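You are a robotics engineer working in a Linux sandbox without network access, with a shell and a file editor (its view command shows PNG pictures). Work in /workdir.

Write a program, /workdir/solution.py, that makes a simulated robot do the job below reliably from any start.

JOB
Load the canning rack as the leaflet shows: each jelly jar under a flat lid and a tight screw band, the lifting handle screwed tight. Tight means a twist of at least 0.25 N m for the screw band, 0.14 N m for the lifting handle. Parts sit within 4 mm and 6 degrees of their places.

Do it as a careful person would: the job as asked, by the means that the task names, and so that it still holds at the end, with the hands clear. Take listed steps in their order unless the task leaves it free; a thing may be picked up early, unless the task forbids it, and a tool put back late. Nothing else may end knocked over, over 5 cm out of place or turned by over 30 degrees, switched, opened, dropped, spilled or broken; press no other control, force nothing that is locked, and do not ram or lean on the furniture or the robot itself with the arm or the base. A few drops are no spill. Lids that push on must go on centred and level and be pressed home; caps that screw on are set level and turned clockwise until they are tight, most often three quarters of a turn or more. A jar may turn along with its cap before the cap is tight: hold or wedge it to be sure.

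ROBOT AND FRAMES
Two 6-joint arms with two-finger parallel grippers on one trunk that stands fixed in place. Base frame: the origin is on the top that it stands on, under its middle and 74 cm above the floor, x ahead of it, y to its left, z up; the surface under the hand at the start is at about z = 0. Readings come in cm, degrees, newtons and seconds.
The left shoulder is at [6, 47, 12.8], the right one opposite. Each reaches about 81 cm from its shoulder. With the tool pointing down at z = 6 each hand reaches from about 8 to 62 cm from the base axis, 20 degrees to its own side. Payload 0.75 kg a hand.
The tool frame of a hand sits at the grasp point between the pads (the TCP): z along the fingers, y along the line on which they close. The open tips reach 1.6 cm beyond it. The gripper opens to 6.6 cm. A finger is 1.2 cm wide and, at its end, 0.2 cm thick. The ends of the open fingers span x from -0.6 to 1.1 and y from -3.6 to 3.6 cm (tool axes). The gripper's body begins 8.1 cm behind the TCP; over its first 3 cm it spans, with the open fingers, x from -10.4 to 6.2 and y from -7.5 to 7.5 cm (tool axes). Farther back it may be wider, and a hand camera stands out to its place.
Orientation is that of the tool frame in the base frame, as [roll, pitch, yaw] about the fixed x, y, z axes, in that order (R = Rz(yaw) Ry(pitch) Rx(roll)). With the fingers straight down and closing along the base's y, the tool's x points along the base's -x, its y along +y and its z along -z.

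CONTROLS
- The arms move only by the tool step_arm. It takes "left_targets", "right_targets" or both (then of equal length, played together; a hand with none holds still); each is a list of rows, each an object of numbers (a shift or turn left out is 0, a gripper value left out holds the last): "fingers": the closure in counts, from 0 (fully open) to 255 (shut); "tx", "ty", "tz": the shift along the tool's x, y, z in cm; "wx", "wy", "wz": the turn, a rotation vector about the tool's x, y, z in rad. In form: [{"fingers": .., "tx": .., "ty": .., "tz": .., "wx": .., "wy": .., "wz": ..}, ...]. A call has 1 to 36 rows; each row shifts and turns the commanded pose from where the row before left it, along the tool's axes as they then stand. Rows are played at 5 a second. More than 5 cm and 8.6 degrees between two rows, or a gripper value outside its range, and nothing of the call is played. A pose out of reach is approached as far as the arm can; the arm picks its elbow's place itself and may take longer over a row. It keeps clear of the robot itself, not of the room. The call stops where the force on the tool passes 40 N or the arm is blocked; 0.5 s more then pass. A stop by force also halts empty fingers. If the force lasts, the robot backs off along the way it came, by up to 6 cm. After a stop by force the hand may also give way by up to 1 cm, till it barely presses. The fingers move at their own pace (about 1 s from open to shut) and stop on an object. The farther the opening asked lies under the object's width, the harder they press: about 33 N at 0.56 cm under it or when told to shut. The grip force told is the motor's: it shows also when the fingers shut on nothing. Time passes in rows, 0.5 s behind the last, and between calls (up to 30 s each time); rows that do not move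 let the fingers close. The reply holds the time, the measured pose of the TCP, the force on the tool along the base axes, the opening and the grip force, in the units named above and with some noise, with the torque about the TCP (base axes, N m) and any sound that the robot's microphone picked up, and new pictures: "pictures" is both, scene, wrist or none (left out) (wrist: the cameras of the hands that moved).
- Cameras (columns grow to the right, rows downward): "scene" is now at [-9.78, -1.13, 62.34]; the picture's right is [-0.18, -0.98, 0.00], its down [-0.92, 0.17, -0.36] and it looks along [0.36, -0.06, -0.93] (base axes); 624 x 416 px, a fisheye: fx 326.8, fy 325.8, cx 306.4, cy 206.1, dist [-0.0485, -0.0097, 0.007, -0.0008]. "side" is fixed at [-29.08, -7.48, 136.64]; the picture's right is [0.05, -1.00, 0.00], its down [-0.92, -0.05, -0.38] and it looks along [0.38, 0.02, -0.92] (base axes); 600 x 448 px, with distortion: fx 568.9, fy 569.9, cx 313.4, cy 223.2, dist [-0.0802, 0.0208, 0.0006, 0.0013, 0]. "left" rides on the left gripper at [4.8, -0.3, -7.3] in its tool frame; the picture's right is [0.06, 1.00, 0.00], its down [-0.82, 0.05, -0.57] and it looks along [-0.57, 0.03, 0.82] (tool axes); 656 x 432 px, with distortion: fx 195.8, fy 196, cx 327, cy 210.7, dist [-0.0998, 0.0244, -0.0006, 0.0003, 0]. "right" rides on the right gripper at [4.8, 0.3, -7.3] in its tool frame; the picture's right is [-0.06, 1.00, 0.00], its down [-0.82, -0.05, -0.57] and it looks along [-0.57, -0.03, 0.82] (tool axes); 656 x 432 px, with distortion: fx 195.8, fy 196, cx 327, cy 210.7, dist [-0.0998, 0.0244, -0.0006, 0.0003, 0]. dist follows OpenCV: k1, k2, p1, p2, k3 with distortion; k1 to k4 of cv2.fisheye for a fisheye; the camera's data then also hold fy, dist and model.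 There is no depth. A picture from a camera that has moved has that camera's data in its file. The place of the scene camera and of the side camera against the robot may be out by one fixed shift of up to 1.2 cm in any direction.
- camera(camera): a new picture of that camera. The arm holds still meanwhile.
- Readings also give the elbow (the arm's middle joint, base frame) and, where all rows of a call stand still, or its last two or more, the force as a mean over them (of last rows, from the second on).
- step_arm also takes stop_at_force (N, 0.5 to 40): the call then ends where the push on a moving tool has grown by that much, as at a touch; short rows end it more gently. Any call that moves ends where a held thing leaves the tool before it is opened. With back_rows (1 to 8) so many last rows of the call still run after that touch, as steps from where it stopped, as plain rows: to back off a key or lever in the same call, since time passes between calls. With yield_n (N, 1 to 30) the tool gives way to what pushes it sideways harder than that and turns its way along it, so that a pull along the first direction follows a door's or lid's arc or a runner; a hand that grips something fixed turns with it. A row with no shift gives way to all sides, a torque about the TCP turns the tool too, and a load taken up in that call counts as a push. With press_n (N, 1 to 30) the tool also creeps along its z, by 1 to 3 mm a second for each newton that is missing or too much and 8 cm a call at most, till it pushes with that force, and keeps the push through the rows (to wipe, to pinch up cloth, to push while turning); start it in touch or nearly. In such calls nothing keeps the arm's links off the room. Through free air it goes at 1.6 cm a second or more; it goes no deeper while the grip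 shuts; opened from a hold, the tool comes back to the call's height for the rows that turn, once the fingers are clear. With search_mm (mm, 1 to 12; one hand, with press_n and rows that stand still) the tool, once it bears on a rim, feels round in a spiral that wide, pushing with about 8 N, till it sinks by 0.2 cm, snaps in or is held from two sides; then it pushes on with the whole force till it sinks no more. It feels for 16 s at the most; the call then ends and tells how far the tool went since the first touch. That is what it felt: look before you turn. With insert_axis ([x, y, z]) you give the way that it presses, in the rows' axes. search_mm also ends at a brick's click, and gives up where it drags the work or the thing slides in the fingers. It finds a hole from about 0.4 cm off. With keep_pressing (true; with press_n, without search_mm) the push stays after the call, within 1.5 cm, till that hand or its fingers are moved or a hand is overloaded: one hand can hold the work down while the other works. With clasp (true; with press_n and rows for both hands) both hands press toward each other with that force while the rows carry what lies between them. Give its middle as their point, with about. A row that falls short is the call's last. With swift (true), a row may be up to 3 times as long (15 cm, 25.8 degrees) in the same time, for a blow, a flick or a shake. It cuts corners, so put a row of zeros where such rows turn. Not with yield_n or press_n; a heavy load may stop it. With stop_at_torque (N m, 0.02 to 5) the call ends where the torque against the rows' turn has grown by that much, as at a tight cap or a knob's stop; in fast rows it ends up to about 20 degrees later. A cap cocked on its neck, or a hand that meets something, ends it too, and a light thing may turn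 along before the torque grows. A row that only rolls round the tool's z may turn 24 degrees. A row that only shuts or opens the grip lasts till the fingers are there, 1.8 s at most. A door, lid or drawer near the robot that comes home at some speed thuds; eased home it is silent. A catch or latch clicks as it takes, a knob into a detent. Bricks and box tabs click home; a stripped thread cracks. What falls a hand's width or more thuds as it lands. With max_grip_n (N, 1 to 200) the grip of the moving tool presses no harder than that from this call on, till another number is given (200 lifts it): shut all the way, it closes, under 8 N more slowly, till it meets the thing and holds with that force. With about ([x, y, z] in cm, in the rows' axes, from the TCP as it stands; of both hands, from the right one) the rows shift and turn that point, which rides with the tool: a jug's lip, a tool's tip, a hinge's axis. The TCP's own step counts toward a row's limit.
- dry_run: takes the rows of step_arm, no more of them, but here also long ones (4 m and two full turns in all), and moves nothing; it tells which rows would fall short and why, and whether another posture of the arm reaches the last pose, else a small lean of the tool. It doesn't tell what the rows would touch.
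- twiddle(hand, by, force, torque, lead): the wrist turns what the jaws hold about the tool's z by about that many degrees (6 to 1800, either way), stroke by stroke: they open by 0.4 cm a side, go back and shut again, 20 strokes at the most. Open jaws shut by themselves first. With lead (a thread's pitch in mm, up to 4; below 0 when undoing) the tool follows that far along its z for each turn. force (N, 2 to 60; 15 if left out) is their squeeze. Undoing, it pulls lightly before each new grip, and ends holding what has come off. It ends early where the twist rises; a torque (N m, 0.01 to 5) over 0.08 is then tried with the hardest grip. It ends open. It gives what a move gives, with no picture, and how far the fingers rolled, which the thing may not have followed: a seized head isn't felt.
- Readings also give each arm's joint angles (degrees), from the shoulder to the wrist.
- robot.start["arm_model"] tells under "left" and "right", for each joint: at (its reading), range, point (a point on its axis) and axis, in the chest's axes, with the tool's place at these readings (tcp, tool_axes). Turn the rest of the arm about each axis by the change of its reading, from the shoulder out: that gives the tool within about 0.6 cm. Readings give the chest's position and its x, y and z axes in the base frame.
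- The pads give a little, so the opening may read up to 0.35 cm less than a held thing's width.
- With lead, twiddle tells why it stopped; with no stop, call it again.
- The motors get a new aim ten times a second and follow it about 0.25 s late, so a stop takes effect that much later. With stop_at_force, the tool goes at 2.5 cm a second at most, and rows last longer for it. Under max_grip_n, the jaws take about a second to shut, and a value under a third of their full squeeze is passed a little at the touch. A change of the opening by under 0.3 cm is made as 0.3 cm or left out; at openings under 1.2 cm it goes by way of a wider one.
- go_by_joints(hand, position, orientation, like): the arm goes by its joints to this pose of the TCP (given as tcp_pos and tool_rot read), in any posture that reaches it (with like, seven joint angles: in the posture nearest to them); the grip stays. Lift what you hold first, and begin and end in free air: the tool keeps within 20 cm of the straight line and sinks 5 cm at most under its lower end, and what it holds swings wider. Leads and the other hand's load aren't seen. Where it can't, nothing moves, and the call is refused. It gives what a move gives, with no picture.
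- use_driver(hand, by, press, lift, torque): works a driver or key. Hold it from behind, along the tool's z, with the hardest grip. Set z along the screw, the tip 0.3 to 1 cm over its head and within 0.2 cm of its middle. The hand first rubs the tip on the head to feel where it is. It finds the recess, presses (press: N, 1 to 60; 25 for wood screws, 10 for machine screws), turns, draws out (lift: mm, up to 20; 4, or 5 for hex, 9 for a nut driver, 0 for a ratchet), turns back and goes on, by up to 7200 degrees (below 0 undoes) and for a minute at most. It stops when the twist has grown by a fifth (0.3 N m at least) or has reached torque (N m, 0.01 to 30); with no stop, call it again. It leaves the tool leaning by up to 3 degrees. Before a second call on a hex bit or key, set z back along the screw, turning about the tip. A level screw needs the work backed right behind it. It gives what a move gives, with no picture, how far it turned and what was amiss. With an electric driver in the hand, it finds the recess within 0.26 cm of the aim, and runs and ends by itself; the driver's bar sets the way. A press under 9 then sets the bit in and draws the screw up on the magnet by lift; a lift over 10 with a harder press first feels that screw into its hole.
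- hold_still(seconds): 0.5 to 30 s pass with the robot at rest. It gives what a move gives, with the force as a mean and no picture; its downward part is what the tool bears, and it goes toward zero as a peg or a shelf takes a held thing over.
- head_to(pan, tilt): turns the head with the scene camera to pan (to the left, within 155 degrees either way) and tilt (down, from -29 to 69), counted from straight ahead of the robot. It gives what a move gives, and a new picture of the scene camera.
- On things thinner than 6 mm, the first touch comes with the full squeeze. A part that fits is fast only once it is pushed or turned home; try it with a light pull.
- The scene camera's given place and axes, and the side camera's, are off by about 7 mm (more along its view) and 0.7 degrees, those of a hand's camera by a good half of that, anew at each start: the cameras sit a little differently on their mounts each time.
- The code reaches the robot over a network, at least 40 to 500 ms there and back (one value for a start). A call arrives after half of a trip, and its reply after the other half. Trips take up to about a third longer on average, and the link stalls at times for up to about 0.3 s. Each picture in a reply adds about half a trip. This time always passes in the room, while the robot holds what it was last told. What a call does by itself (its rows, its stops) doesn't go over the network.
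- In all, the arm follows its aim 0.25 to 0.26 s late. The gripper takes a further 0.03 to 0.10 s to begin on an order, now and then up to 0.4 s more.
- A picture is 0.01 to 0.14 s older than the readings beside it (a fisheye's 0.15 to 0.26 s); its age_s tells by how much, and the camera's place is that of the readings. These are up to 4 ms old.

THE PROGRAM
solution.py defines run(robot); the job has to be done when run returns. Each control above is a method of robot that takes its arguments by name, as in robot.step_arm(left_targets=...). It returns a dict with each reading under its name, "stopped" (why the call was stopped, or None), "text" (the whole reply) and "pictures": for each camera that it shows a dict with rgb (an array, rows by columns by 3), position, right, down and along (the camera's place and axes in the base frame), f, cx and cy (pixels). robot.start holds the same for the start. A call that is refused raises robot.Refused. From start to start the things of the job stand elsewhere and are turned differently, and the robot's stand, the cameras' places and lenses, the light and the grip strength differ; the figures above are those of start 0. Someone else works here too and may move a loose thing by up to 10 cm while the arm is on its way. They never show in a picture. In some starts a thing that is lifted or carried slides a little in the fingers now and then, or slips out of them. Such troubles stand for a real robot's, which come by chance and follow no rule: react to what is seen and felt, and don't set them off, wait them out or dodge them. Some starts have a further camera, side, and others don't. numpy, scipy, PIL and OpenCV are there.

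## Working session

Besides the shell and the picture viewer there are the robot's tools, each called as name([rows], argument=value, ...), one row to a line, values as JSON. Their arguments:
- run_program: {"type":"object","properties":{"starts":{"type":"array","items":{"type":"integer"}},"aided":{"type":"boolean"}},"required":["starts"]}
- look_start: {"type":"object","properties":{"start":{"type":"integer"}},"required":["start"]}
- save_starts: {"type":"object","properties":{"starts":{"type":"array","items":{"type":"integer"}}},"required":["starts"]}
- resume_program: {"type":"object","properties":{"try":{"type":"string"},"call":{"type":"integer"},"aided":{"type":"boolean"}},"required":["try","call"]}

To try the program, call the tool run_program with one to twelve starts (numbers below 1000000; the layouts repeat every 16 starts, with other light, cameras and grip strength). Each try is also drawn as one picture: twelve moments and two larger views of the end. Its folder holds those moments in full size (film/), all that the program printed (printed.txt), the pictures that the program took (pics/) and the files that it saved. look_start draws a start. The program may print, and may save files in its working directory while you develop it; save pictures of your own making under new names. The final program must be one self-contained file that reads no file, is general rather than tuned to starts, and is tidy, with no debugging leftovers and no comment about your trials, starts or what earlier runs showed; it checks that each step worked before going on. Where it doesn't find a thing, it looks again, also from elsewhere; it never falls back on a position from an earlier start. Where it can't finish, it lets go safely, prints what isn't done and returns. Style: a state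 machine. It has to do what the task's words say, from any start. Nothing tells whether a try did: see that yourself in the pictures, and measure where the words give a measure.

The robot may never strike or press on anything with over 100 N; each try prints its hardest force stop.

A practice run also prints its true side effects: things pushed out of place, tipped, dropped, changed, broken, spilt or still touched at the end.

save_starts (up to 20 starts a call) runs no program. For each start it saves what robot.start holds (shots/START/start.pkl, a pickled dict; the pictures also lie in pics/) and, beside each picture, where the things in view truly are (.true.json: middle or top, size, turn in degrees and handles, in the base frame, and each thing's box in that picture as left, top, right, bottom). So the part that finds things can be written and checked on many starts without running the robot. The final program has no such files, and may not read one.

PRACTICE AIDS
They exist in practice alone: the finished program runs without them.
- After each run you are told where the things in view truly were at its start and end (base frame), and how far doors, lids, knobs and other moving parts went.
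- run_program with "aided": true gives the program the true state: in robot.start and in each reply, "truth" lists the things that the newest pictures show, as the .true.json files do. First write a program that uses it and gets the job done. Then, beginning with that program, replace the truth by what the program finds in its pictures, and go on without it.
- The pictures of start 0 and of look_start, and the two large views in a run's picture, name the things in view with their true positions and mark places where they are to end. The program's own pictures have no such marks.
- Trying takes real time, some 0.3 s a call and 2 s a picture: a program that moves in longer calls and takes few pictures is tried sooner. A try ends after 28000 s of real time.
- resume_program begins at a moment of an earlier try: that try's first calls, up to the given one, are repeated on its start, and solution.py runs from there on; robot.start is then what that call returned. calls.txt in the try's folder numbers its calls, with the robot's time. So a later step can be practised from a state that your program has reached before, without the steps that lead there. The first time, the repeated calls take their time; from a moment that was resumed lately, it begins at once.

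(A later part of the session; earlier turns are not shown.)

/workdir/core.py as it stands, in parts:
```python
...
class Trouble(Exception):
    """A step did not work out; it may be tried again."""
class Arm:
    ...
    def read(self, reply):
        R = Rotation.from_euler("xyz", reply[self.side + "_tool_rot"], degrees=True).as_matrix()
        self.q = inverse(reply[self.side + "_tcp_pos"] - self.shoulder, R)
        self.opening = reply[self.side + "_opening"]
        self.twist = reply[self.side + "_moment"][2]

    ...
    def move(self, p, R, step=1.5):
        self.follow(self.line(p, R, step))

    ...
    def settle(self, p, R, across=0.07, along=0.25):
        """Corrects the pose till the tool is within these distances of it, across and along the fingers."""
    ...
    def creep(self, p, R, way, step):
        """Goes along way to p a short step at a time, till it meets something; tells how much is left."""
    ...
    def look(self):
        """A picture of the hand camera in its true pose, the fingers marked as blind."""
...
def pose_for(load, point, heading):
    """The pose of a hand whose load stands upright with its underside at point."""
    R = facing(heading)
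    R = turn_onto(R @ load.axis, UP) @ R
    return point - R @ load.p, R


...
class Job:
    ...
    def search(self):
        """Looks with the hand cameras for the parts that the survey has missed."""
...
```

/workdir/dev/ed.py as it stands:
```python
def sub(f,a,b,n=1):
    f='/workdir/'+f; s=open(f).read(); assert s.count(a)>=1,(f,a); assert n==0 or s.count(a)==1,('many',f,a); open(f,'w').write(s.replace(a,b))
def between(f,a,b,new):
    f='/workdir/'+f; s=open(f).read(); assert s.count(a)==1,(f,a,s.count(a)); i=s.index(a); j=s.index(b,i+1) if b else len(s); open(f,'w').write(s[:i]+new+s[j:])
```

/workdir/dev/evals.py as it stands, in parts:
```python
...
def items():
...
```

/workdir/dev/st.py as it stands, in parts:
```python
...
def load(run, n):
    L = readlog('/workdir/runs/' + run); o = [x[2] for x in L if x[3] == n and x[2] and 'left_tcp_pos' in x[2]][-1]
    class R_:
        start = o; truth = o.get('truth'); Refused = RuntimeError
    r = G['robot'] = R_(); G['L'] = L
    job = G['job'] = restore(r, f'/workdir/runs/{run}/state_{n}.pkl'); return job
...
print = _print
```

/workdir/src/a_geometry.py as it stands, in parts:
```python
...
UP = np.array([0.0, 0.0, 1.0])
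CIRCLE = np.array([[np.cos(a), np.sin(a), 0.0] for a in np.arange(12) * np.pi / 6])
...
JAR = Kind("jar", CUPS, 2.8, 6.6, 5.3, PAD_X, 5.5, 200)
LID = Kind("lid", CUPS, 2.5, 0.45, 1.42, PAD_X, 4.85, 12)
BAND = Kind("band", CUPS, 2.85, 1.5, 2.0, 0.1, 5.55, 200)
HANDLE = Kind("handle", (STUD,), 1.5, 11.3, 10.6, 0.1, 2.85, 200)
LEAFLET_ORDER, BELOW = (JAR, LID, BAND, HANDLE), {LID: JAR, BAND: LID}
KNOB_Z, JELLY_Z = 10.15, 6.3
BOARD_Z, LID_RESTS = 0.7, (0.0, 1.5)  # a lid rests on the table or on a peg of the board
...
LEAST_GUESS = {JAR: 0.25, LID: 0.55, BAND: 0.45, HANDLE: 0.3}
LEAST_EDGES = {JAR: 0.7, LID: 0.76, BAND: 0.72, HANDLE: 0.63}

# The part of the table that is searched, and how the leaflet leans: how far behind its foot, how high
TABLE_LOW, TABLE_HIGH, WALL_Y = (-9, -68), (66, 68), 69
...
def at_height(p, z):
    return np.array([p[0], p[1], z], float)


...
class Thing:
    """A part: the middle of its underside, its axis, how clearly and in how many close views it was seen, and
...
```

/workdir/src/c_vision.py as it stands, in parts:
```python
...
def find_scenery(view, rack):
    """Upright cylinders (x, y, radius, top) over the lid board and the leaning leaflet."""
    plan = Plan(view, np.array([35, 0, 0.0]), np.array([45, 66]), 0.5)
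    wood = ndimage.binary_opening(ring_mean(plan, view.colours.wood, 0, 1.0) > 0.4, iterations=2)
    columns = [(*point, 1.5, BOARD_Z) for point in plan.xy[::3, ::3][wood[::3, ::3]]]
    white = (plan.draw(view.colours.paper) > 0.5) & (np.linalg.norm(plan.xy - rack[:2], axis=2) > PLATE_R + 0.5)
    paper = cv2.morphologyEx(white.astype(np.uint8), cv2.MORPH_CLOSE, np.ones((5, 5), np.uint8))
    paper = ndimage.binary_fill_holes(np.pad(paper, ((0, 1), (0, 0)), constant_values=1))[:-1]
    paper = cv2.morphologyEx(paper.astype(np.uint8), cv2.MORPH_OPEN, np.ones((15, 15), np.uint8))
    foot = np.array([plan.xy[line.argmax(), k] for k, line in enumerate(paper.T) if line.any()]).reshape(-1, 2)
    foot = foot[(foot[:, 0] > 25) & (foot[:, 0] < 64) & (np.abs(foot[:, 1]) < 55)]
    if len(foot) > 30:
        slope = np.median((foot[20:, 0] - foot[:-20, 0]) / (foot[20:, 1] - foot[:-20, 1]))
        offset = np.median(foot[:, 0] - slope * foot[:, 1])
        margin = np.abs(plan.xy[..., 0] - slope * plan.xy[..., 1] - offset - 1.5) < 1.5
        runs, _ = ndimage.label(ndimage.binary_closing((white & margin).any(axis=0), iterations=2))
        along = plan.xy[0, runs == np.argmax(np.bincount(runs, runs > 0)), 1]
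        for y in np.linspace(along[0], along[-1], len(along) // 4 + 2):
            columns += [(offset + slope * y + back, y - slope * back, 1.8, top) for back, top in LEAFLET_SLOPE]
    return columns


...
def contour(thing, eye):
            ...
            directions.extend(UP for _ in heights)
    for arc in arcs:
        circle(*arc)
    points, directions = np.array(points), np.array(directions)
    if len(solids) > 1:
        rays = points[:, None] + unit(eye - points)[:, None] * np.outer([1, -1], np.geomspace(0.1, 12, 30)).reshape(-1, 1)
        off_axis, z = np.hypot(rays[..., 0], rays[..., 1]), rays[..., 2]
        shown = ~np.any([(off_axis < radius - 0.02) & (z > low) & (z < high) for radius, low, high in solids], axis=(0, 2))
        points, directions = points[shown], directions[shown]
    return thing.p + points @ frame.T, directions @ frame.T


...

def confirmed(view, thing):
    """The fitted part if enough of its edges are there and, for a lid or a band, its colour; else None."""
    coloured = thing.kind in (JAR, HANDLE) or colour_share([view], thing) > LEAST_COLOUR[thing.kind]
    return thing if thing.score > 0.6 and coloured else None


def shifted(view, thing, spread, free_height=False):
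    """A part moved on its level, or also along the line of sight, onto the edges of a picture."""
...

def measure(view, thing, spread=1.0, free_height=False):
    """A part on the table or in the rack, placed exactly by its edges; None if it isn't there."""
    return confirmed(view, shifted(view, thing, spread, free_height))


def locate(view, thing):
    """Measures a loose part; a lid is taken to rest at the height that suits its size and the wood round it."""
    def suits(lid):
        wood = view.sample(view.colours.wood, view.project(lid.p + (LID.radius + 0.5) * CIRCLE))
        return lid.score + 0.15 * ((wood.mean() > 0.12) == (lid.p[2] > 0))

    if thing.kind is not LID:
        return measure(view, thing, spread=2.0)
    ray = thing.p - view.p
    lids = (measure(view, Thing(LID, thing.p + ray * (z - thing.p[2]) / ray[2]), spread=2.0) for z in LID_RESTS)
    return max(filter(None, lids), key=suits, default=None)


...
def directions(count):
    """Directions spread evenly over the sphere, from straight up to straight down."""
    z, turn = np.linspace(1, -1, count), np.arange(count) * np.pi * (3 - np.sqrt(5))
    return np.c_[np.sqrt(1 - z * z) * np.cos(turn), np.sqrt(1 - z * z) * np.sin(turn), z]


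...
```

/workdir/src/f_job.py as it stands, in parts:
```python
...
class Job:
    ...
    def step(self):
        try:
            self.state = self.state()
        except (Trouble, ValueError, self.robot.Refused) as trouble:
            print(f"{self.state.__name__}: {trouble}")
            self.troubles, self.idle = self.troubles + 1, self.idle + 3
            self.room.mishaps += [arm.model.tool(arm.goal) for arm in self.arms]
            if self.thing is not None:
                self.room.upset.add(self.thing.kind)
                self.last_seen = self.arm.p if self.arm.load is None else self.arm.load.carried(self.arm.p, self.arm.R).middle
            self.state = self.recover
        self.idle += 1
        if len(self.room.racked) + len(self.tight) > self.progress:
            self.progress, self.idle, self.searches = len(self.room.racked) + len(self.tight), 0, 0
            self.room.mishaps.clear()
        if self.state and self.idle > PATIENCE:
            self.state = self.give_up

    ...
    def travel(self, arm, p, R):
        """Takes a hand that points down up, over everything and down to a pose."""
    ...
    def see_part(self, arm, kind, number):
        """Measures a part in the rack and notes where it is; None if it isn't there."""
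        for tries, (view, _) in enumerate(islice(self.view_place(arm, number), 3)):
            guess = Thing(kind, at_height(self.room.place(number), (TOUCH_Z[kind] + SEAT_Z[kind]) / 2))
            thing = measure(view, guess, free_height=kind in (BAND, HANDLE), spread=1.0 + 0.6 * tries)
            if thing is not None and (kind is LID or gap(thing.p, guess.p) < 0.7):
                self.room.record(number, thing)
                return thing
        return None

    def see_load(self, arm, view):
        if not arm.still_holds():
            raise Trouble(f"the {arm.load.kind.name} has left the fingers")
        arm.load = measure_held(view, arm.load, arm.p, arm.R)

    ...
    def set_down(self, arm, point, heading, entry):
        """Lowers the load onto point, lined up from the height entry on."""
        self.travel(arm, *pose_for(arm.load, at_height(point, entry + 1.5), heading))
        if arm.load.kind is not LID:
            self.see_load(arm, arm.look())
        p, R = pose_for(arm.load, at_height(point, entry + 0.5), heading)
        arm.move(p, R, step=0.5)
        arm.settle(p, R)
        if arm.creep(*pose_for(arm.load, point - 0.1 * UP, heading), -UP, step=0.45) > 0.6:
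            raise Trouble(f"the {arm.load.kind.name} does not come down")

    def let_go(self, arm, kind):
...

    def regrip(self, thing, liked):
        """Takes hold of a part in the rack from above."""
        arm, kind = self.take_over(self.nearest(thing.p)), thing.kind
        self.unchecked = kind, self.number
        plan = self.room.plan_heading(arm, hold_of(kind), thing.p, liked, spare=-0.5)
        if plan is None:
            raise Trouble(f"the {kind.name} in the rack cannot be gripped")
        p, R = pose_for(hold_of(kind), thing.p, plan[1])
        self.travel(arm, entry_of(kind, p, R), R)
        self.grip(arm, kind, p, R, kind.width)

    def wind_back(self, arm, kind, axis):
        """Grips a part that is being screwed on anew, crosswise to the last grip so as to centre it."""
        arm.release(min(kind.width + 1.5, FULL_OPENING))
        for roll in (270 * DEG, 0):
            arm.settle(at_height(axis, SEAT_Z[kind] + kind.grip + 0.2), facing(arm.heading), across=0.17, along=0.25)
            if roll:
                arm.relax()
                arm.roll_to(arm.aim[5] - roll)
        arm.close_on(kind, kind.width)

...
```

```bash
cd /workdir; sed -n 331,640p src/f_job.py; cat dev/harness.py
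```

```text
                return self.tighten_band
        return self.finish

    def slack(self, kind):
        """The places where a part of this kind is yet to be screwed tight."""
        return [number for number in kind.places if kind in (BAND, HANDLE) and (kind, number) not in self.tight]

    def setters(self, kind, number):
        """The arms that can set a part on a place of the rack."""
        target = Thing(kind, at_height(self.room.place(number), TOUCH_Z[kind]))
        able = [arm for arm in self.arms if self.room.can_grip(arm, target)]
        return able or [self.nearest(target.p)]

    def assign(self, kind):
        """Pairs a loose part with an empty place, so that few parts have to change hands."""
        things, empty = self.room.loose(kind), self.room.empty(kind)
        if not things:
            raise Trouble(f"no {kind.name} is to be seen")
        things = [thing for thing in things if thing.astray] or things
        takers = [[arm for arm in self.arms if self.room.can_grip(arm, thing, spare=0)] for thing in things]
        setters = [self.setters(kind, number) for number in empty]
        cost = np.array([[gap(thing.p, self.calibration.rack) + (0 if set(take) & set(put) else 100 if take else 1000)
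                          for put in setters] for thing, take in zip(things, takers)])
        pairs = zip(*linear_sum_assignment(cost))
        row, column = min(pairs, key=lambda pair: cost[pair] - 150 * (len(takers[pair[0]]) == 2))
        self.thing, self.number = things[row], empty[column]
        able = takers[row] or [arm for arm in self.arms if self.room.plan_grip(arm, self.thing)]
        if self.thing.looks < 2 and (self.thing.astray or not able or kind in self.room.upset):
            return self.examine
        if self.thing.astray or not able:
            return self.fetch_anyhow
        place = self.room.place(self.number)
        self.take_over(min(able, key=lambda arm: (arm not in setters[column], gap(arm.shoulder, place))))
        return self.fetch

    def examine(self):
        """Finds out exactly how the chosen part lies."""
        self.look_round(self.thing.kind, self.thing.middle)
        return self.lost_sight(self.thing)

    def lost_sight(self, thing):
        """The state to go on with after a part was not found where it was thought to be."""
        if thing in self.room.things:
            self.room.things.remove(thing)
            self.room.phantoms.append(thing)
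            self.room.mishaps.append((self.arm.p, self.arm.R))
        return self.survey if self.room.missing() else self.choose

    # ------------------------------------------------------------ states: carrying

    def fetch(self):
        """Picks up the chosen part, after seeing it twice in the same place."""
        arm, thing, liked = self.arm, self.thing, 0.0
        for looks in range(6):
            pose = self.room.plan_grip(arm, thing, liked) if not thing.astray else None
            if pose is None:
                return self.choose
            entry, liked = entry_of(thing.kind, *pose), wrap(heading_of(-pose[1][:, 0]) - arm.bearing(thing.p))
            if looks > 1 and gap(entry, arm.p) < 0.8 and angle_between(pose[1], arm.R) < 5 * DEG:
                break
            height = entry[2] if looks else max(entry[2] + 2, self.cruising_height(arm))
            self.travel(arm, at_height(entry, height), pose[1])
            before, thing = thing, self.spot_again(arm, thing)
            if thing is None:
                return self.lost_sight(before)
        else:
            raise Trouble(f"the hand does not get over the {thing.kind.name}")
        self.room.things.remove(thing)
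        self.grip(arm, thing.kind, *pose, thing.kind.width)
        self.lift(arm, thing)
        arm.load.p[2] += max(TIP - arm.load.p[2], 0) * (thing.kind is LID)
        return self.deliver

    def deliver(self):
        """Decides where the held part goes."""
        arm, kind = self.arm, self.arm.load.kind
        if self.number not in self.room.empty(kind):
            self.number = self.room.empty(kind)[0]
        if lean(-arm.load.axis) > 32 * DEG:
            return self.lay_down
        askew = lean(-arm.load.axis) > (4 if kind in (BAND, HANDLE) else 12) * DEG
        early = any(self.room.empty(other) for other in LEAFLET_ORDER[:LEAFLET_ORDER.index(kind)])
        if askew or early or self.fumbles > 1 or arm not in self.setters(kind, self.number):
            return self.relay
        return self.put_in_rack

    def taker(self, arm):
        """The hand that is to rack the part that arm holds."""
        return arm if arm in self.setters(arm.load.kind, self.number) else self.other(arm)

    def relay(self):
        """Sets the part down where the hand that is to rack it can take it straight from above."""
        arm, kind = self.arm, self.arm.load.kind
        plan = self.room.plan_relay(arm, self.taker(arm))
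        if plan is None:
            raise Trouble(f"there is no room to pass the {kind.name} on")
        spot, heading = plan
        self.set_down(arm, spot.p, heading, 0.3)
        self.room.things.append(spot)
        self.let_go(arm, kind)
        return self.choose

    def put_in_rack(self):
        """Sets the held part on its place in the rack, after a fresh look at that place."""
        arm, kind, number = self.arm, self.arm.load.kind, self.number
        below = BELOW.get(kind)
        for view, rack_seen in self.view_place(arm, number):
            self.see_load(arm, view)
            seen = below and measure(view, self.room.part(below, number))
            if seen or (rack_seen and not below):
                break
        else:
            self.unchecked = below and (below, number)
            raise Trouble(f"the place for the {kind.name} is not to be seen")
        point = at_height(seen.p if below else self.room.place(number), TOUCH_Z[kind])
        if below:
            self.room.record(number, seen)
        if kind is BAND and rack_seen:
            point = (point + at_height(self.room.part(JAR, number).p, TOUCH_Z[kind])) / 2
        liked = 160 * DEG if kind in (BAND, HANDLE) else wrap(arm.heading - arm.bearing(point))
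        plan = self.room.plan_heading(arm, arm.load, point, liked, spare=-0.5)
        if plan is None:
            raise Trouble(f"the place for the {kind.name} is out of reach")
        self.unchecked = kind, number
        self.set_down(arm, point, plan[1], {JAR: CUP_Z, HANDLE: STUD_Z}.get(kind, TOUCH_Z[LID] + 0.3))
        self.room.record(number, Thing(kind, point))
        arm.load = None
        if kind in (BAND, HANDLE):
            return self.screw_band if kind is BAND else self.screw_handle
        self.let_go(arm, kind)
        return self.choose

    def fetch_anyhow(self):
        """Picks up a part that is astray or hard to get at, after seeing that it is still there."""
        thing = self.thing
        plan = self.room.plan_any_grip(thing)
        if plan is None:
            thing.looks = 1
            raise Trouble(f"the {thing.kind.name} cannot be gripped where it is")
        arm, p, R, width = plan
        above, entry = approach(thing, p, R)
        self.rise(self.take_over(arm), 17)
        self.swing(arm, above, arm.eased(above, R))
        arm.set_fingers(opening_for(width))
        arm.move(entry, R, step=1.0)
        seen = shifted(self.room.screen(arm.look()), thing, spread=0.5)
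        if seen.score < 0.35:
            arm.release()
            self.park(arm)
            return self.lost_sight(thing)
        self.room.things.remove(thing)
        shift = (seen.p - thing.p) * (seen.score > 0.7)
        self.grip(arm, thing.kind, p + shift, R, width, slack=0.7)
        self.lift(arm, thing.moved(thing.middle + shift, thing.axis))
        return self.lay_down

    def lay_down(self):
        """Lays the held part on a free spot as upright as the hand allows, to be taken from above after that."""
        arm = self.arm
        plan = self.room.plan_laying(arm, self.taker(arm)) or self.room.plan_laying(arm, arm)
        if plan is None:
            raise Trouble(f"there is no room to lay the {arm.load.kind.name} down")
        (spot, heading), tilt = plan, laying(arm.load)[0]
        p, R = laid(arm.load, spot.p, heading)
        self.rise(arm, 17)
        self.swing(arm, p + 9 * UP, R)
        arm.move(p + 3 * UP, R)
        if arm.load.kind is HANDLE and not tilt:
            self.see_load(arm, arm.look())
            p, R = laid(arm.load, spot.p, heading)
        arm.move(p + 1.2 * UP, R)
        arm.settle(p + 1.2 * UP, R, across=0.15)
        arm.creep(p - 0.5 * UP * (tilt not in TOPPLING), R, -UP, step=0.3)
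        spot.astray = tilt > 0
        self.room.things.append(spot)
        self.withdraw(arm, 6)
        self.park(arm)
        return self.choose

    # ------------------------------------------------------------ states: screwing

    def take_hold(self):
        """Grips a band or the handle in the rack again, with the wrist wound back."""
        self.regrip(self.thing, 160 * DEG)
        return self.screw_band if self.thing.kind is BAND else self.screw_handle

    def screw_band(self):
        """Runs a band down its thread with one hand, pressing so that the jar does not turn along."""
        arm, axis = self.arm, self.room.part(BAND, self.number).p
        self.rounds[self.number] += 1
        for stroke in range(3):
            if stroke:
                self.wind_back(arm, BAND, axis)
            for roll in np.linspace(arm.aim[5], JOINT_HIGH[5], 4)[1:]:
                arm.screw(axis, roll, 7.0)
        self.withdraw(arm, 2.5)
        return self.choose

    def tighten_band(self):
        """One hand holds the jar while the other twists its band tight."""
        number = self.number
        self.unchecked = BAND, number
        band = self.see_part(self.take_over(self.nearest(self.room.place(number))), BAND, number)
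        plan = band and self.room.plan_two_hands(band.p)
        if plan is None:
            raise Trouble("there is no way to hold the jar and its band")
        (holder, *hold), (turner, heading, elevation) = plan
        point, slips = at_height(band.p, TURN_Z), 0
        self.park(self.arm)
        self.reach_in(holder, JAR, *side_pose(at_height(band.p, HOLD_Z), *hold))
        self.reach_in(turner, BAND, *side_pose(point, heading + SWEEP, elevation))
        for sweeps in range(MAX_SWEEPS):
            if sweeps:
                turner.release()
                turner.follow([turner.model.joints(*side_pose(point, heading + turn, elevation)) for turn in (0, SWEEP)])
                self.grip(turner, BAND, *side_pose(point, heading + SWEEP, elevation), BAND.width)
            held, turned = self.twist_against(holder, turner, point, heading, elevation)
            slips += held + turned > 0.85 * (HOLDER_TWIST + TURNER_TWIST)
            if (held > HOLDER_TWIST and turned > TURNER_TWIST) or slips == 3:
                self.tight.add((BAND, number))
                break
        for arm in (turner, holder):
            self.withdraw(arm, 6)
            self.park(arm)
        if (BAND, number) not in self.tight:
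            raise Trouble("the band does not get tight")
        return self.choose

    def reach_in(self, arm, kind, p, R):
        high, behind, near, _ = way_in(p, R)
        self.swing(arm, *high)
        arm.move(*behind)
        arm.move(*near, step=1.0)
        self.grip(arm, kind, p, R, kind.width)

    def twist_against(self, holder, turner, point, heading, elevation):
        """One short sweep of the turning hand; the greatest twists that the two hands then feel against each other."""
        twists = []
        for turn in np.linspace(SWEEP, -SWEEP, 5)[1:]:
            holder.read(turner.follow([turner.model.joints(*side_pose(point, heading + turn, elevation))], 2, free=False))
            twists.append((-holder.twist, turner.twist))
            if -holder.twist > HOLDER_TWIST and turner.twist > TURNER_TWIST:
                return twists[-1]
        return max(twists, key=sum)

    def screw_handle(self):
        """Screws the handle onto the stud till the twist rises, then pressing so that the rack does not turn along."""
        arm, axis, stiff = self.arm, self.room.place(STUD), 0
        for _ in range(MAX_HANDLE_STEPS):
            if arm.aim[5] > JOINT_HIGH[5] - 3 * DEG:
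                self.wind_back(arm, HANDLE, axis)
            roll = min(arm.aim[5] + (7 if stiff else 14) * DEG, JOINT_HIGH[5])
            arm.screw(axis, roll, FIRM_PRESS + stiff if stiff else LIGHT_PRESS)
            stiff = stiff + 1 if arm.twist > 0.6 * HANDLE_TWIST else 0
            if arm.twist > HANDLE_TWIST or (stiff > 3 and arm.twist > 0.75 * HANDLE_TWIST):
                self.tight.add((HANDLE, STUD))
                self.withdraw(arm, 3.5)
                return self.choose
            if stiff > 5:
                break
        raise Trouble("the handle does not get tight")

    # ------------------------------------------------------------ states: ending, well or not

    def recover(self):
        """Frees the hands that carry nothing, then starts again from a fresh look at the table."""
        for arm in sorted(self.arms, key=lambda arm: -arm.p[2]):
            arm.relax()
            if arm.load is not None and arm.still_holds():
                self.fumbles += 1
            elif arm.p[2] < self.room.ceiling() + TIP + 1 or arm.opening < FULL_OPENING - 0.3:
                self.withdraw(arm, 6 if lean(-arm.R[:, 2]) > 12 * DEG else 3)
                self.park(arm)
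        return self.survey

    def finish(self):
        for arm in self.arms:
            self.park(arm)
        print("The rack is loaded.")

    def give_up(self):
        """Sets down what is held, clears the hands and tells what is left to do."""
        for arm in self.arms:
            for step in (self.set_aside, self.clear_hand):
                try:
                    step(arm)
                except (Trouble, ValueError) as trouble:
                    print(f"give_up: {trouble}")
        for kind in LEAFLET_ORDER:
            if self.room.empty(kind) or self.slack(kind):
                print(f"Not done: {kind.name}s: {len(self.room.empty(kind))} not in place, {len(self.slack(kind))} not tight.")

    def set_aside(self, arm):
        """Lowers a load, as it is held, onto a free spot of the table."""
        for spot in self.room.free_spots(arm.load.kind, [arm])[:1] if arm.load else ():
            self.park(arm)
            R = facing(arm.bearing(spot.p))
            p = at_height(spot.p, -(outline_of(arm.load) @ R[2]).min())
            self.travel(arm, p + 1.5 * UP, R)
            arm.creep(p - 0.3 * UP, R, -UP, step=0.4)

    def clear_hand(self, arm):
        self.withdraw(arm, 4)
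        self.park(arm)


def run(robot):
    job = Job(robot)
    while job.state:
        job.step()
RESUME = None
VERBOSE = True
STOP_AT = None
G = {}
LOG = open('verbose.txt', 'w')
_print = print
def print(*a, file=None, **k):
    _print(*a, file=LOG, flush=True)
    if file is None and not str(a[0]).isdigit(): _print(G['robot'].n if 'robot' in G else '', *a, **k)
NAMES = {'homemade jelly jar': JAR, 'flat lid': LID, 'screw band': BAND, 'lifting handle': HANDLE}
def say(*a):
    if VERBOSE: print('   ', G['robot'].n, *a, file=LOG, flush=True)
def plain(t): return None if t is None else (t.kind.name, t.p.copy(), t.axis.copy(), t.score, t.looks, t.astray)
KIND = {k.name: k for k in (JAR, LID, BAND, HANDLE)}
def unplain(t):
    if t is None: return None
    x = Thing(KIND[t[0]], t[1], t[2]); x.score, x.looks, x.astray = t[3:]; return x
def freeze(v, job):
    if isinstance(v, Thing): return ('@thing', plain(v), next((i for i, t in enumerate(job.room.things) if t is v), None))
    if isinstance(v, Kind): return ('@kind', v.name)
    if isinstance(v, Arm): return ('@arm', job.arms.index(v))
    if callable(v) and hasattr(v, '__self__'): return ('@state', v.__name__)
    if isinstance(v, (list, set, tuple)): return ('@' + type(v).__name__, [freeze(x, job) for x in v])
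    if isinstance(v, dict): return ('@' + type(v).__name__, [(freeze(a, job), freeze(b, job)) for a, b in v.items()])
    return v
def thaw(v, job, things=None):
    if not (isinstance(v, tuple) and v and isinstance(v[0], str) and v[0][0] == '@'): return v
    t = v[0][1:]
    if t == 'thing': return things[v[2]] if things and v[2] is not None else unplain(v[1])
    if t == 'kind': return KIND[v[1]]
    if t == 'arm': return job.arms[v[1]]
    if t == 'state': return getattr(job, v[1])
    if t in ('dict', 'Counter'): return (dict if t == 'dict' else Counter)({thaw(a, job, things): thaw(b, job, things) for a, b in v[1]})
    return dict(list=list, set=set, tuple=tuple)[t](thaw(x, job, things) for x in v[1])
def snapshot(job):
    f = lambda o, skip: {k: freeze(v, job) for k, v in vars(o).items() if k not in skip and not isinstance(v, View)}
    return dict(job=f(job, ('robot', 'calibration', 'arms', 'room')), room=f(job.room, ('calibration', 'arms')), cal=(job.calibration.x.copy(), job.calibration.P.copy()),
                arms=[f(a, ('robot', 'model')) for a in job.arms], mounts=[(a.model.mount_p, a.model.mount_R) for a in job.arms], start=G['start'])
def restore(robot, path):
    st = pickle.load(open(path, 'rb')); now = robot.start; robot.start = G['start'] = st['start']; job = Job(robot)
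    job.calibration.x, job.calibration.P = st['cal']
    for k, v in st['room'].items(): setattr(job.room, k, thaw(v, job))
    for k, v in st['job'].items(): setattr(job, k, thaw(v, job, job.room.things))
    for a, d, m in zip(job.arms, st['arms'], st['mounts']):
        for k, v in d.items(): setattr(a, k, thaw(v, job))
        a.model.mount_p, a.model.mount_R = m; a.read(now)
    robot.n = int(path.split('_')[-1][:-4]); return job
# ---- hooks
import sys as _sys
def caller(n=2): return _sys._getframe(n).f_code.co_name
def reading(arm, key): return np.array(G['robot'].last[arm.side + '_' + key])
def off_truth(t):
    T = [x for x in G['robot'].truth or [] if NAMES.get(x['name']) is t.kind]
    if not T: return ''
    x = min(T, key=lambda x: np.linalg.norm(x['centre'] - t.middle)); d = t.middle - x['centre']
    return 'err %s tilt %.1f/%.1f%s' % (d, lean(t.axis) / DEG, x['tilt'], ' BIG' if np.hypot(*d[:2]) > 0.4 or abs(d[2]) > 0.5 else '')
def brief(t): return None if t is None else '%s %s %.2f %s' % (t.kind.name, t.p, t.score, off_truth(t))
def hook(owner, name, after):
    old = getattr(owner, name) if owner else globals()[name]
    def new(*a, **k):
        who, n = caller(), G['robot'].n; before = a[0].p if isinstance(a[0], Arm) else None
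        r = old(*a, **k); after(dict(r=r, who=who, calls=G['robot'].n - n, before=before), *a, **k); return r
    if owner: setattr(owner, name, new)
    else: globals()[name] = new
def _look(h, arm):
    v = h['r']; arm.robot.note('view', dict(tag=h['who'], state=G['job'].state.__name__, side=arm.side, p=v.p, R=v.R, tool=(arm.p, arm.R), opening=arm.opening, q=arm.q, x=arm.model.calibration.x.copy(),
                                mount=arm.model.mount(), load=plain(arm.load), number=G['job'].number), None)
hook(Arm, 'look', _look)
def _check(h, arm, view):
    c = arm.model.calibration; arm.robot.note('placed', dict(p=view.p, R=view.R, tool=(arm.p, arm.R), ok=h['r'], x=c.x.copy()), None)
    T = [x['centre'][:2] for x in G['robot'].truth or [] if x['name'] == 'canning rack']
    say('rack', h['r'], c.rack[:2], '%.1f' % (c.rack_turn / DEG), c.rack[:2] - T[0] if T else '')
hook(Arm, 'check_rack', _check)
hook(Arm, 'settle', lambda h, arm, p, R, *a, **k: say('settle', arm.side, p, 'from', h['before'] - p, 'to', arm.p - p, 'tilt %.1f' % (angle_between(R, arm.R) / DEG), 'calls', h['calls']))
hook(Arm, 'creep', lambda h, arm, p, R, *a, **k: say('creep left %.2f' % h['r'], p, 'miss', arm.p - p, 'F', reading(arm, 'force'), 'calls', h['calls']))
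hook(Arm, 'set_fingers', lambda h, arm, opening, **k: opening < 1 and say('grip', arm.side, arm.opening, reading(arm, 'gripper_force'), 'moved', arm.p - h['before'], 'M', reading(arm, 'moment')))
hook(Arm, 'screw', lambda h, arm, axis, roll, force: say('screw q6 %.0f' % (arm.q[5] / DEG), 'off', (arm.p - axis)[:2], 'z %.2f' % arm.p[2], 'f', force, 'F', reading(arm, 'force'), 'twist', arm.twist, 'open', arm.opening))
hook(Arm, 'follow', lambda h, arm, path, rest=0, free=True: rest == 2 and say('two hands turner', arm.twist, 'holder', reading(G['job'].other(arm), 'moment')[2], 'F', reading(arm, 'force')))
hook(None, 'measure', lambda h, view, thing, **k: h['who'] in ('see_part', 'put_in_rack') and say('measure', thing.kind.name, thing.p, '->', brief(h['r'])))
hook(Job, 'spot_again', lambda h, job, arm, thing: say('spot', thing.p, '->', brief(h['r'])))
hook(None, 'measure_held', lambda h, view, load, p, R: say('held', 'unseen' if h['r'] is load else 'shift %s' % (h['r'].p - load.p), 'axis', h['r'].axis, off_truth(h['r'].carried(p, R))))
hook(Room, 'survey', lambda h, room, view: [say('   survey', brief(t)) for t in room.things])
hook(None, 'find_anyhow', lambda h, views, kind, centre, leniency: say('anyhow', kind.name, centre, len(views), [brief(t) + ' axis %s' % t.axis for t in h['r']]))
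hook(Room, 'plan_any_grip', lambda h, room, thing: say('any grip', brief(thing), thing.axis, h['r'] and (h['r'][0].side, h['r'][1], 'along', h['r'][2][:, 2], 'across', h['r'][2][:, 1], h['r'][3])))
hook(Room, 'plan_laying', lambda h, room, arm, taker: say('laying', arm.load.p, arm.load.axis, laying(arm.load), h['r'] and (h['r'][0].p, h['r'][1] / DEG)))
hook(None, 'shifted', lambda h, view, thing, *a, **k: h['who'] == 'fetch_anyhow' and say('shifted', thing.p, '->', brief(h['r'])))
def run(robot):
    robot = G['robot'] = Logged(robot)
    G['start'] = {k: ({c: dict(p, rgb=p['rgb'][:4, :4]) for c, p in v.items()} if k == 'pictures' else v) for k, v in robot.start.items()}
    job = G['job'] = restore(robot, RESUME) if RESUME else Job(robot)
    if RESUME and 'prepare' in globals(): prepare(job)
    while job.state:
        name = job.state.__name__
        if name not in ('choose', 'deliver'):
            print(robot.n, 't=%.0f' % robot.time, name, job.arm and job.arm.side, job.thing and job.thing.kind.name, job.number, flush=True)
        pickle.dump(snapshot(job), open('state_%d.pkl' % robot.n, 'wb'))
        if STOP_AT and STOP_AT(job): print('STOP_AT'); return
        try:
            job.step()
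        except Exception:
            print(traceback.format_exc()); return
    print('END calls', robot.n, 'time', robot.time, 'troubles', job.troubles)
```

```bash
cd /workdir; cat dev/st.py; ls runs | tail -12; ls runs/022_start114/pics | grep scene.png | head -40
```

```text
# exec this, then job = load('022_start114', 402)
import pickle, sys, os
os.makedirs('/tmp/w', exist_ok=True); os.chdir('/tmp/w')
exec(open('/workdir/core.py').read()); exec(open('/workdir/dev/log.py').read()); exec(open('/workdir/dev/harness.py').read())
def load(run, n):
    L = readlog('/workdir/runs/' + run); o = [x[2] for x in L if x[3] == n and x[2] and 'left_tcp_pos' in x[2]][-1]
    class R_:
        start = o; truth = o.get('truth'); Refused = RuntimeError
    r = G['robot'] = R_(); G['L'] = L
    job = G['job'] = restore(r, f'/workdir/runs/{run}/state_{n}.pkl'); return job
def at(n, arm): arm.read([x[2] for x in G['L'] if x[3] == n and x[2] and 'left_tcp_pos' in x[2]][-1])
def truth(n): return [x[2] for x in G['L'] if x[3] <= n and x[2] and x[2].get('truth')][-1]['truth']
print = _print
021_start25
021_start28
021_start30
021_start31
022_start103
022_start104
022_start105
022_start106
022_start111
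022_start113
022_start114
022_start115
000_scene.png
003_scene.png
028_scene.png
056_scene.png
1088_scene.png
1148_scene.png
1358_scene.png
1391_scene.png
1428_scene.png
300_scene.png
442_scene.png
581_scene.png
777_scene.png
830_scene.png
851_scene.png
885_scene.png
990_scene.png
```

View /workdir/runs/022_start114/pics/442_scene.png

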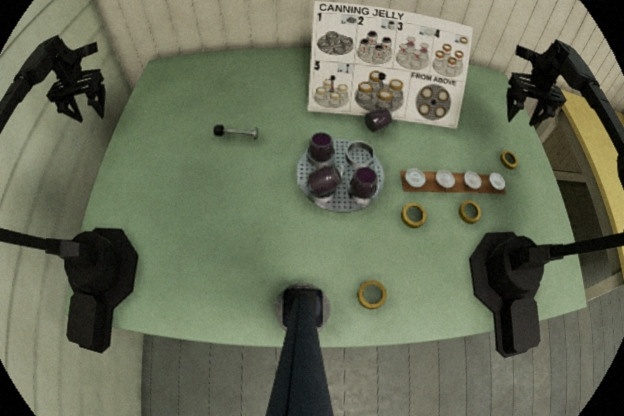

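```bash
cd /workdir; cat dev/relaxan.py; grep -h "measure" runs/022_start1*/verbose.txt | awk '{print $3}' | sort | uniq -c; python3 - <<'E'
import re,glob,collections
import numpy as np
S=collections.defaultdict(list)
for f in glob.glob('/workdir/runs/02[012]_start*/verbose.txt'):
    for l in open(f):
        m=re.search(r'measure (\w+) \[.*?\] -> \w+ \[.*?\] (\d\.\d+)(.*)',l)
        if m: S[m[1]].append((float(m[2]),'BIG' in m[3], f.split('/')[3], l.split()[0]))
for k,v in S.items():
    v.sort(); print(k,len(v),v[:14])
E
```

```text
exec(open('/workdir/dev/st.py').read())
import glob
rowsA=[]
for d in sorted(glob.glob('/workdir/runs/%s_*' % sys.argv[1])):
    L=[x for x in readlog(d) if x[2] and 'left_tcp_pos' in x[2]]; st=L[0][2]
    sh={s:np.array(st['chest position'])+st['arm_model'][s]['point'][1] for s in ('left','right')}
    def rq(o,s): return inverse(o[s+'_tcp_pos']-sh[s],Rotation.from_euler('xyz',o[s+'_tool_rot'],degrees=True).as_matrix())
    H={s:[(0,rq(st,s),rq(st,s),None)] for s in sh}
    for name,k,o,n in L[1:]:
        if name!='step_arm': continue
        s='left' if 'left_targets' in k else 'right'; p,R=forward(H[s][-1][1])
        for r in k[s+'_targets']:
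            p=p+R@np.array([r.get(a,0) for a in ('tx','ty','tz')]); R=R@from_vector([r.get(a,0) for a in ('wx','wy','wz')])
        aim=rq(o,s) if o['stopped'] else inverse(p,R)
        H[s].append((n,aim,rq(o,s),k[s+'_targets'][0].get('fingers')))
        if H[s][-1][3]==255:
            h=H[s]; way=np.zeros(6)
            for a,b in zip(h[-14:-3],h[-13:-2]): way=np.where(np.abs(b[1]-a[1])>0.02*DEG,np.sign(b[1]-a[1]),way)
            rowsA.append((d[-3:],n,s,forward(h[-1][2])[0][2]-forward(h[-3][2])[0][2],np.hypot(*forward(h[-1][2])[0][:2]),way,(h[-2][1]-h[-3][1])/DEG,(h[-1][2]-h[-3][2])/DEG,(h[-3][1]-h[-3][2])/DEG,h[-3][2]))
rowsA.sort(key=lambda r:r[3]); print(len(rowsA),np.percentile([r[3] for r in rowsA],[1,5,25,50,75,95,99]))
for r in rowsA[:8]+rowsA[-22:]: print(r[0],r[1],r[2],'dz %.2f r %.0f'%r[3:5],'way',r[5][1:3],'daim',r[6][1:3],'dq',r[7][1:3],'lead',r[8][1:3])
for j in (1,2):
    print('joint',j)
    back=np.array([-r[6][j]*r[5][j] for r in rowsA]); mv=np.array([r[7][j]*r[5][j] for r in rowsA])
    for lo,hi in ((-3,-.3),(-.3,0),(0,.25),(.25,.5),(.5,.75),(.75,1),(1,1.25),(1.25,1.5),(1.5,2),(2,5)):
        m=(back>=lo)&(back<hi)
        if m.any(): print(lo,hi,m.sum(),np.percentile(mv[m],[0,10,50,90,100]))
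pickle.dump(rowsA,open('/tmp/relax.pkl','wb'))
     76 band
     16 handle
     77 jar
      2 left
     68 lid
      1 line
      9 right
     11 stopped
      1 thing,
jar 107 [(0.6, True, '022_start114', '1055'), (0.6, True, '022_start114', '1155'), (0.63, True, '022_start114', '1255'), (0.66, True, '022_start114', '692'), (0.69, True, '022_start114', '587'), (0.69, True, '022_start114', '953'), (0.7, True, '022_start114', '498'), (0.71, True, '022_start114', '737'), (0.73, True, '022_start114', '651'), (0.73, True, '022_start114', '851'), (0.73, True, '022_start114', '902'), (0.95, False, '022_start104', '95'), (0.95, False, '022_start114', '564'), (0.96, False, '021_start25', '56')]
lid 70 [(0.65, True, '022_start103', '608'), (0.66, False, '022_start105', '340'), (0.71, True, '022_start103', '497'), (0.72, True, '022_start103', '556'), (0.73, False, '022_start104', '409'), (0.73, False, '022_start115', '233'), (0.74, False, '022_start105', '325'), (0.75, True, '022_start114', '600'), (0.76, False, '022_start105', '562'), (0.76, False, '022_start115', '441'), (0.77, False, '022_start105', '416'), (0.77, False, '022_start113', '378'), (0.77, False, '022_start113', '515'), (0.77, True, '022_start114', '513')]
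band 73 [(0.99, False, '022_start105', '598'), (0.99, False, '022_start105', '642'), (0.99, False, '022_start105', '678'), (0.99, False, '022_start105', '756'), (0.99, True, '022_start111', '808'), (1.0, False, '022_start105', '379'), (1.0, False, '022_start105', '453'), (1.0, False, '022_start105', '525'), (1.0, False, '022_start105', '600'), (1.0, False, '022_start105', '640'), (1.0, False, '022_start105', '680'), (1.0, False, '022_start105', '718'), (1.0, False, '022_start105', '720'), (1.0, False, '022_start106', '563')]
handle 9 [(0.62, True, '022_start106', '1061'), (0.64, True, '022_start106', '1059'), (0.8, False, '022_start115', '1045'), (0.81, True, '022_start115', '1027'), (0.82, False, '022_start113', '1298'), (0.91, True, '022_start111', '1200'), (0.92, False, '022_start106', '1287'), (0.92, True, '022_start103', '1123'), (0.94, False, '022_start105', '976')]
```

```bash
cd /workdir; cat dev/ed.py; cat > /tmp/e1.py <<'E'
exec(open('/workdir/dev/ed.py').read())
sub('src/c_vision.py', "        points, directions = points[shown], directions[shown]\n", "        points, directions = (points[shown], directions[shown]) if shown.any() else (points, directions)\n")
sub('src/c_vision.py', "ndimage.binary_closing((white & margin).any(axis=0), iterations=2)", "ndimage.binary_closing((white & margin).any(axis=0), iterations=9)")
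sub('src/c_vision.py', '''def confirmed(view, thing):''', '''def confirmed(view, thing, least=0.6):''')
sub('src/c_vision.py', "return thing if thing.score > 0.6 and coloured else None", "return thing if thing.score > least and coloured else None")
sub('src/c_vision.py', '''def measure(view, thing, spread=1.0, free_height=False):
    """A part on the table or in the rack, placed exactly by its edges; None if it isn't there."""
    return confirmed(view, shifted(view, thing, spread, free_height))
''', '''def measure(view, thing, spread=1.0):
    """A part in the rack, placed exactly by its edges; None if it isn't there."""
    return confirmed(view, shifted(view, thing, spread, free_height=thing.kind in SCREWED), LEAST_IN_RACK[thing.kind])
''')
sub('src/c_vision.py', "        return measure(view, thing, spread=2.0)\n", "        return confirmed(view, shifted(view, thing, 2.0))\n")
sub('src/c_vision.py', "lids = (measure(view, Thing(LID, thing.p + ray * (z - thing.p[2]) / ray[2]), spread=2.0) for z in LID_RESTS)",
    "lids = (confirmed(view, shifted(view, Thing(LID, thing.p + ray * (z - thing.p[2]) / ray[2]), 2.0)) for z in LID_RESTS)")
sub('src/a_geometry.py', "LEAFLET_ORDER, BELOW = (JAR, LID, BAND, HANDLE), {LID: JAR, BAND: LID}", "LEAFLET_ORDER, SCREWED, BELOW = (JAR, LID, BAND, HANDLE), (BAND, HANDLE), {LID: JAR, BAND: LID}")
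sub('src/a_geometry.py', "LEAST_EDGES = {JAR: 0.7, LID: 0.76, BAND: 0.72, HANDLE: 0.63}\n", "LEAST_EDGES = {JAR: 0.7, LID: 0.76, BAND: 0.72, HANDLE: 0.63}\nLEAST_IN_RACK = {JAR: 0.85, LID: 0.6, BAND: 0.85, HANDLE: 0.7}\n")
s=open('/workdir/src/f_job.py').read()
s=s.replace("thing = measure(view, guess, free_height=kind in (BAND, HANDLE), spread=1.0 + 0.6 * tries)", "thing = measure(view, guess, spread=1.0 + 0.6 * tries)").replace("kind in (BAND, HANDLE)", "kind in SCREWED")
open('/workdir/src/f_job.py','w').write(s)
sub('src/f_job.py', "except (Trouble, ValueError, self.robot.Refused) as trouble:", "except Exception as trouble:")
sub('src/f_job.py', "except (Trouble, ValueError) as trouble:", "except Exception as trouble:")
sub('src/f_job.py', '''        """Lowers the load onto point, lined up from the height entry on."""
        self.travel(arm, *pose_for(arm.load, at_height(point, entry + 1.5), heading))
        if arm.load.kind is not LID:
            self.see_load(arm, arm.look())
        p, R = pose_for(arm.load, at_height(point, entry + 0.5), heading)
        arm.move(p, R, step=0.5)
        arm.settle(p, R)
        if arm.creep(*pose_for(arm.load, point - 0.1 * UP, heading), -UP, step=0.45) > 0.6:
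            raise Trouble(f"the {arm.load.kind.name} does not come down")
''', '''        """Lowers the load onto point, lined up from the height entry on; if it catches, a little to either side."""
        self.travel(arm, *pose_for(arm.load, at_height(point, entry + 1.5), heading))
        for aim in [point, *(point + 0.2 * CIRCLE[[0, 6, 3, 9]])]:
            if arm.load.kind is not LID:
                self.see_load(arm, arm.look())
            p, R = pose_for(arm.load, at_height(aim, entry + 0.5), heading)
            arm.move(p, R, step=0.5)
            arm.settle(p, R)
            if arm.creep(*pose_for(arm.load, aim - 0.1 * UP, heading), -UP, step=0.45) < 0.5:
                return
            arm.move(p + UP, R, step=0.5)
        raise Trouble(f"the {arm.load.kind.name} does not come down")
''')
between('src/f_job.py', "    def regrip(self, thing, liked):", "    def wind_back(", "")
E
python3 /tmp/e1.py; grep -n "def let_go" -A8 src/f_job.py
```

```text
def sub(f,a,b,n=1):
    f='/workdir/'+f; s=open(f).read(); assert s.count(a)>=1,(f,a); assert n==0 or s.count(a)==1,('many',f,a); open(f,'w').write(s.replace(a,b))
def between(f,a,b,new):
    f='/workdir/'+f; s=open(f).read(); assert s.count(a)==1,(f,a,s.count(a)); i=s.index(a); j=s.index(b,i+1) if b else len(s); open(f,'w').write(s[:i]+new+s[j:])
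221:    def let_go(self, arm, kind):
222-        self.withdraw(arm, kind.height - kind.grip + TIP + 1)
223-
224-    def wind_back(self, arm, kind, axis):
225-        """Grips a part that is being screwed on anew, crosswise to the last grip so as to centre it."""
226-        arm.release(min(kind.width + 1.5, FULL_OPENING))
227-        for roll in (270 * DEG, 0):
228-            arm.settle(at_height(axis, SEAT_Z[kind] + kind.grip + 0.2), facing(arm.heading), across=0.17, along=0.25)
229-            if roll:
```

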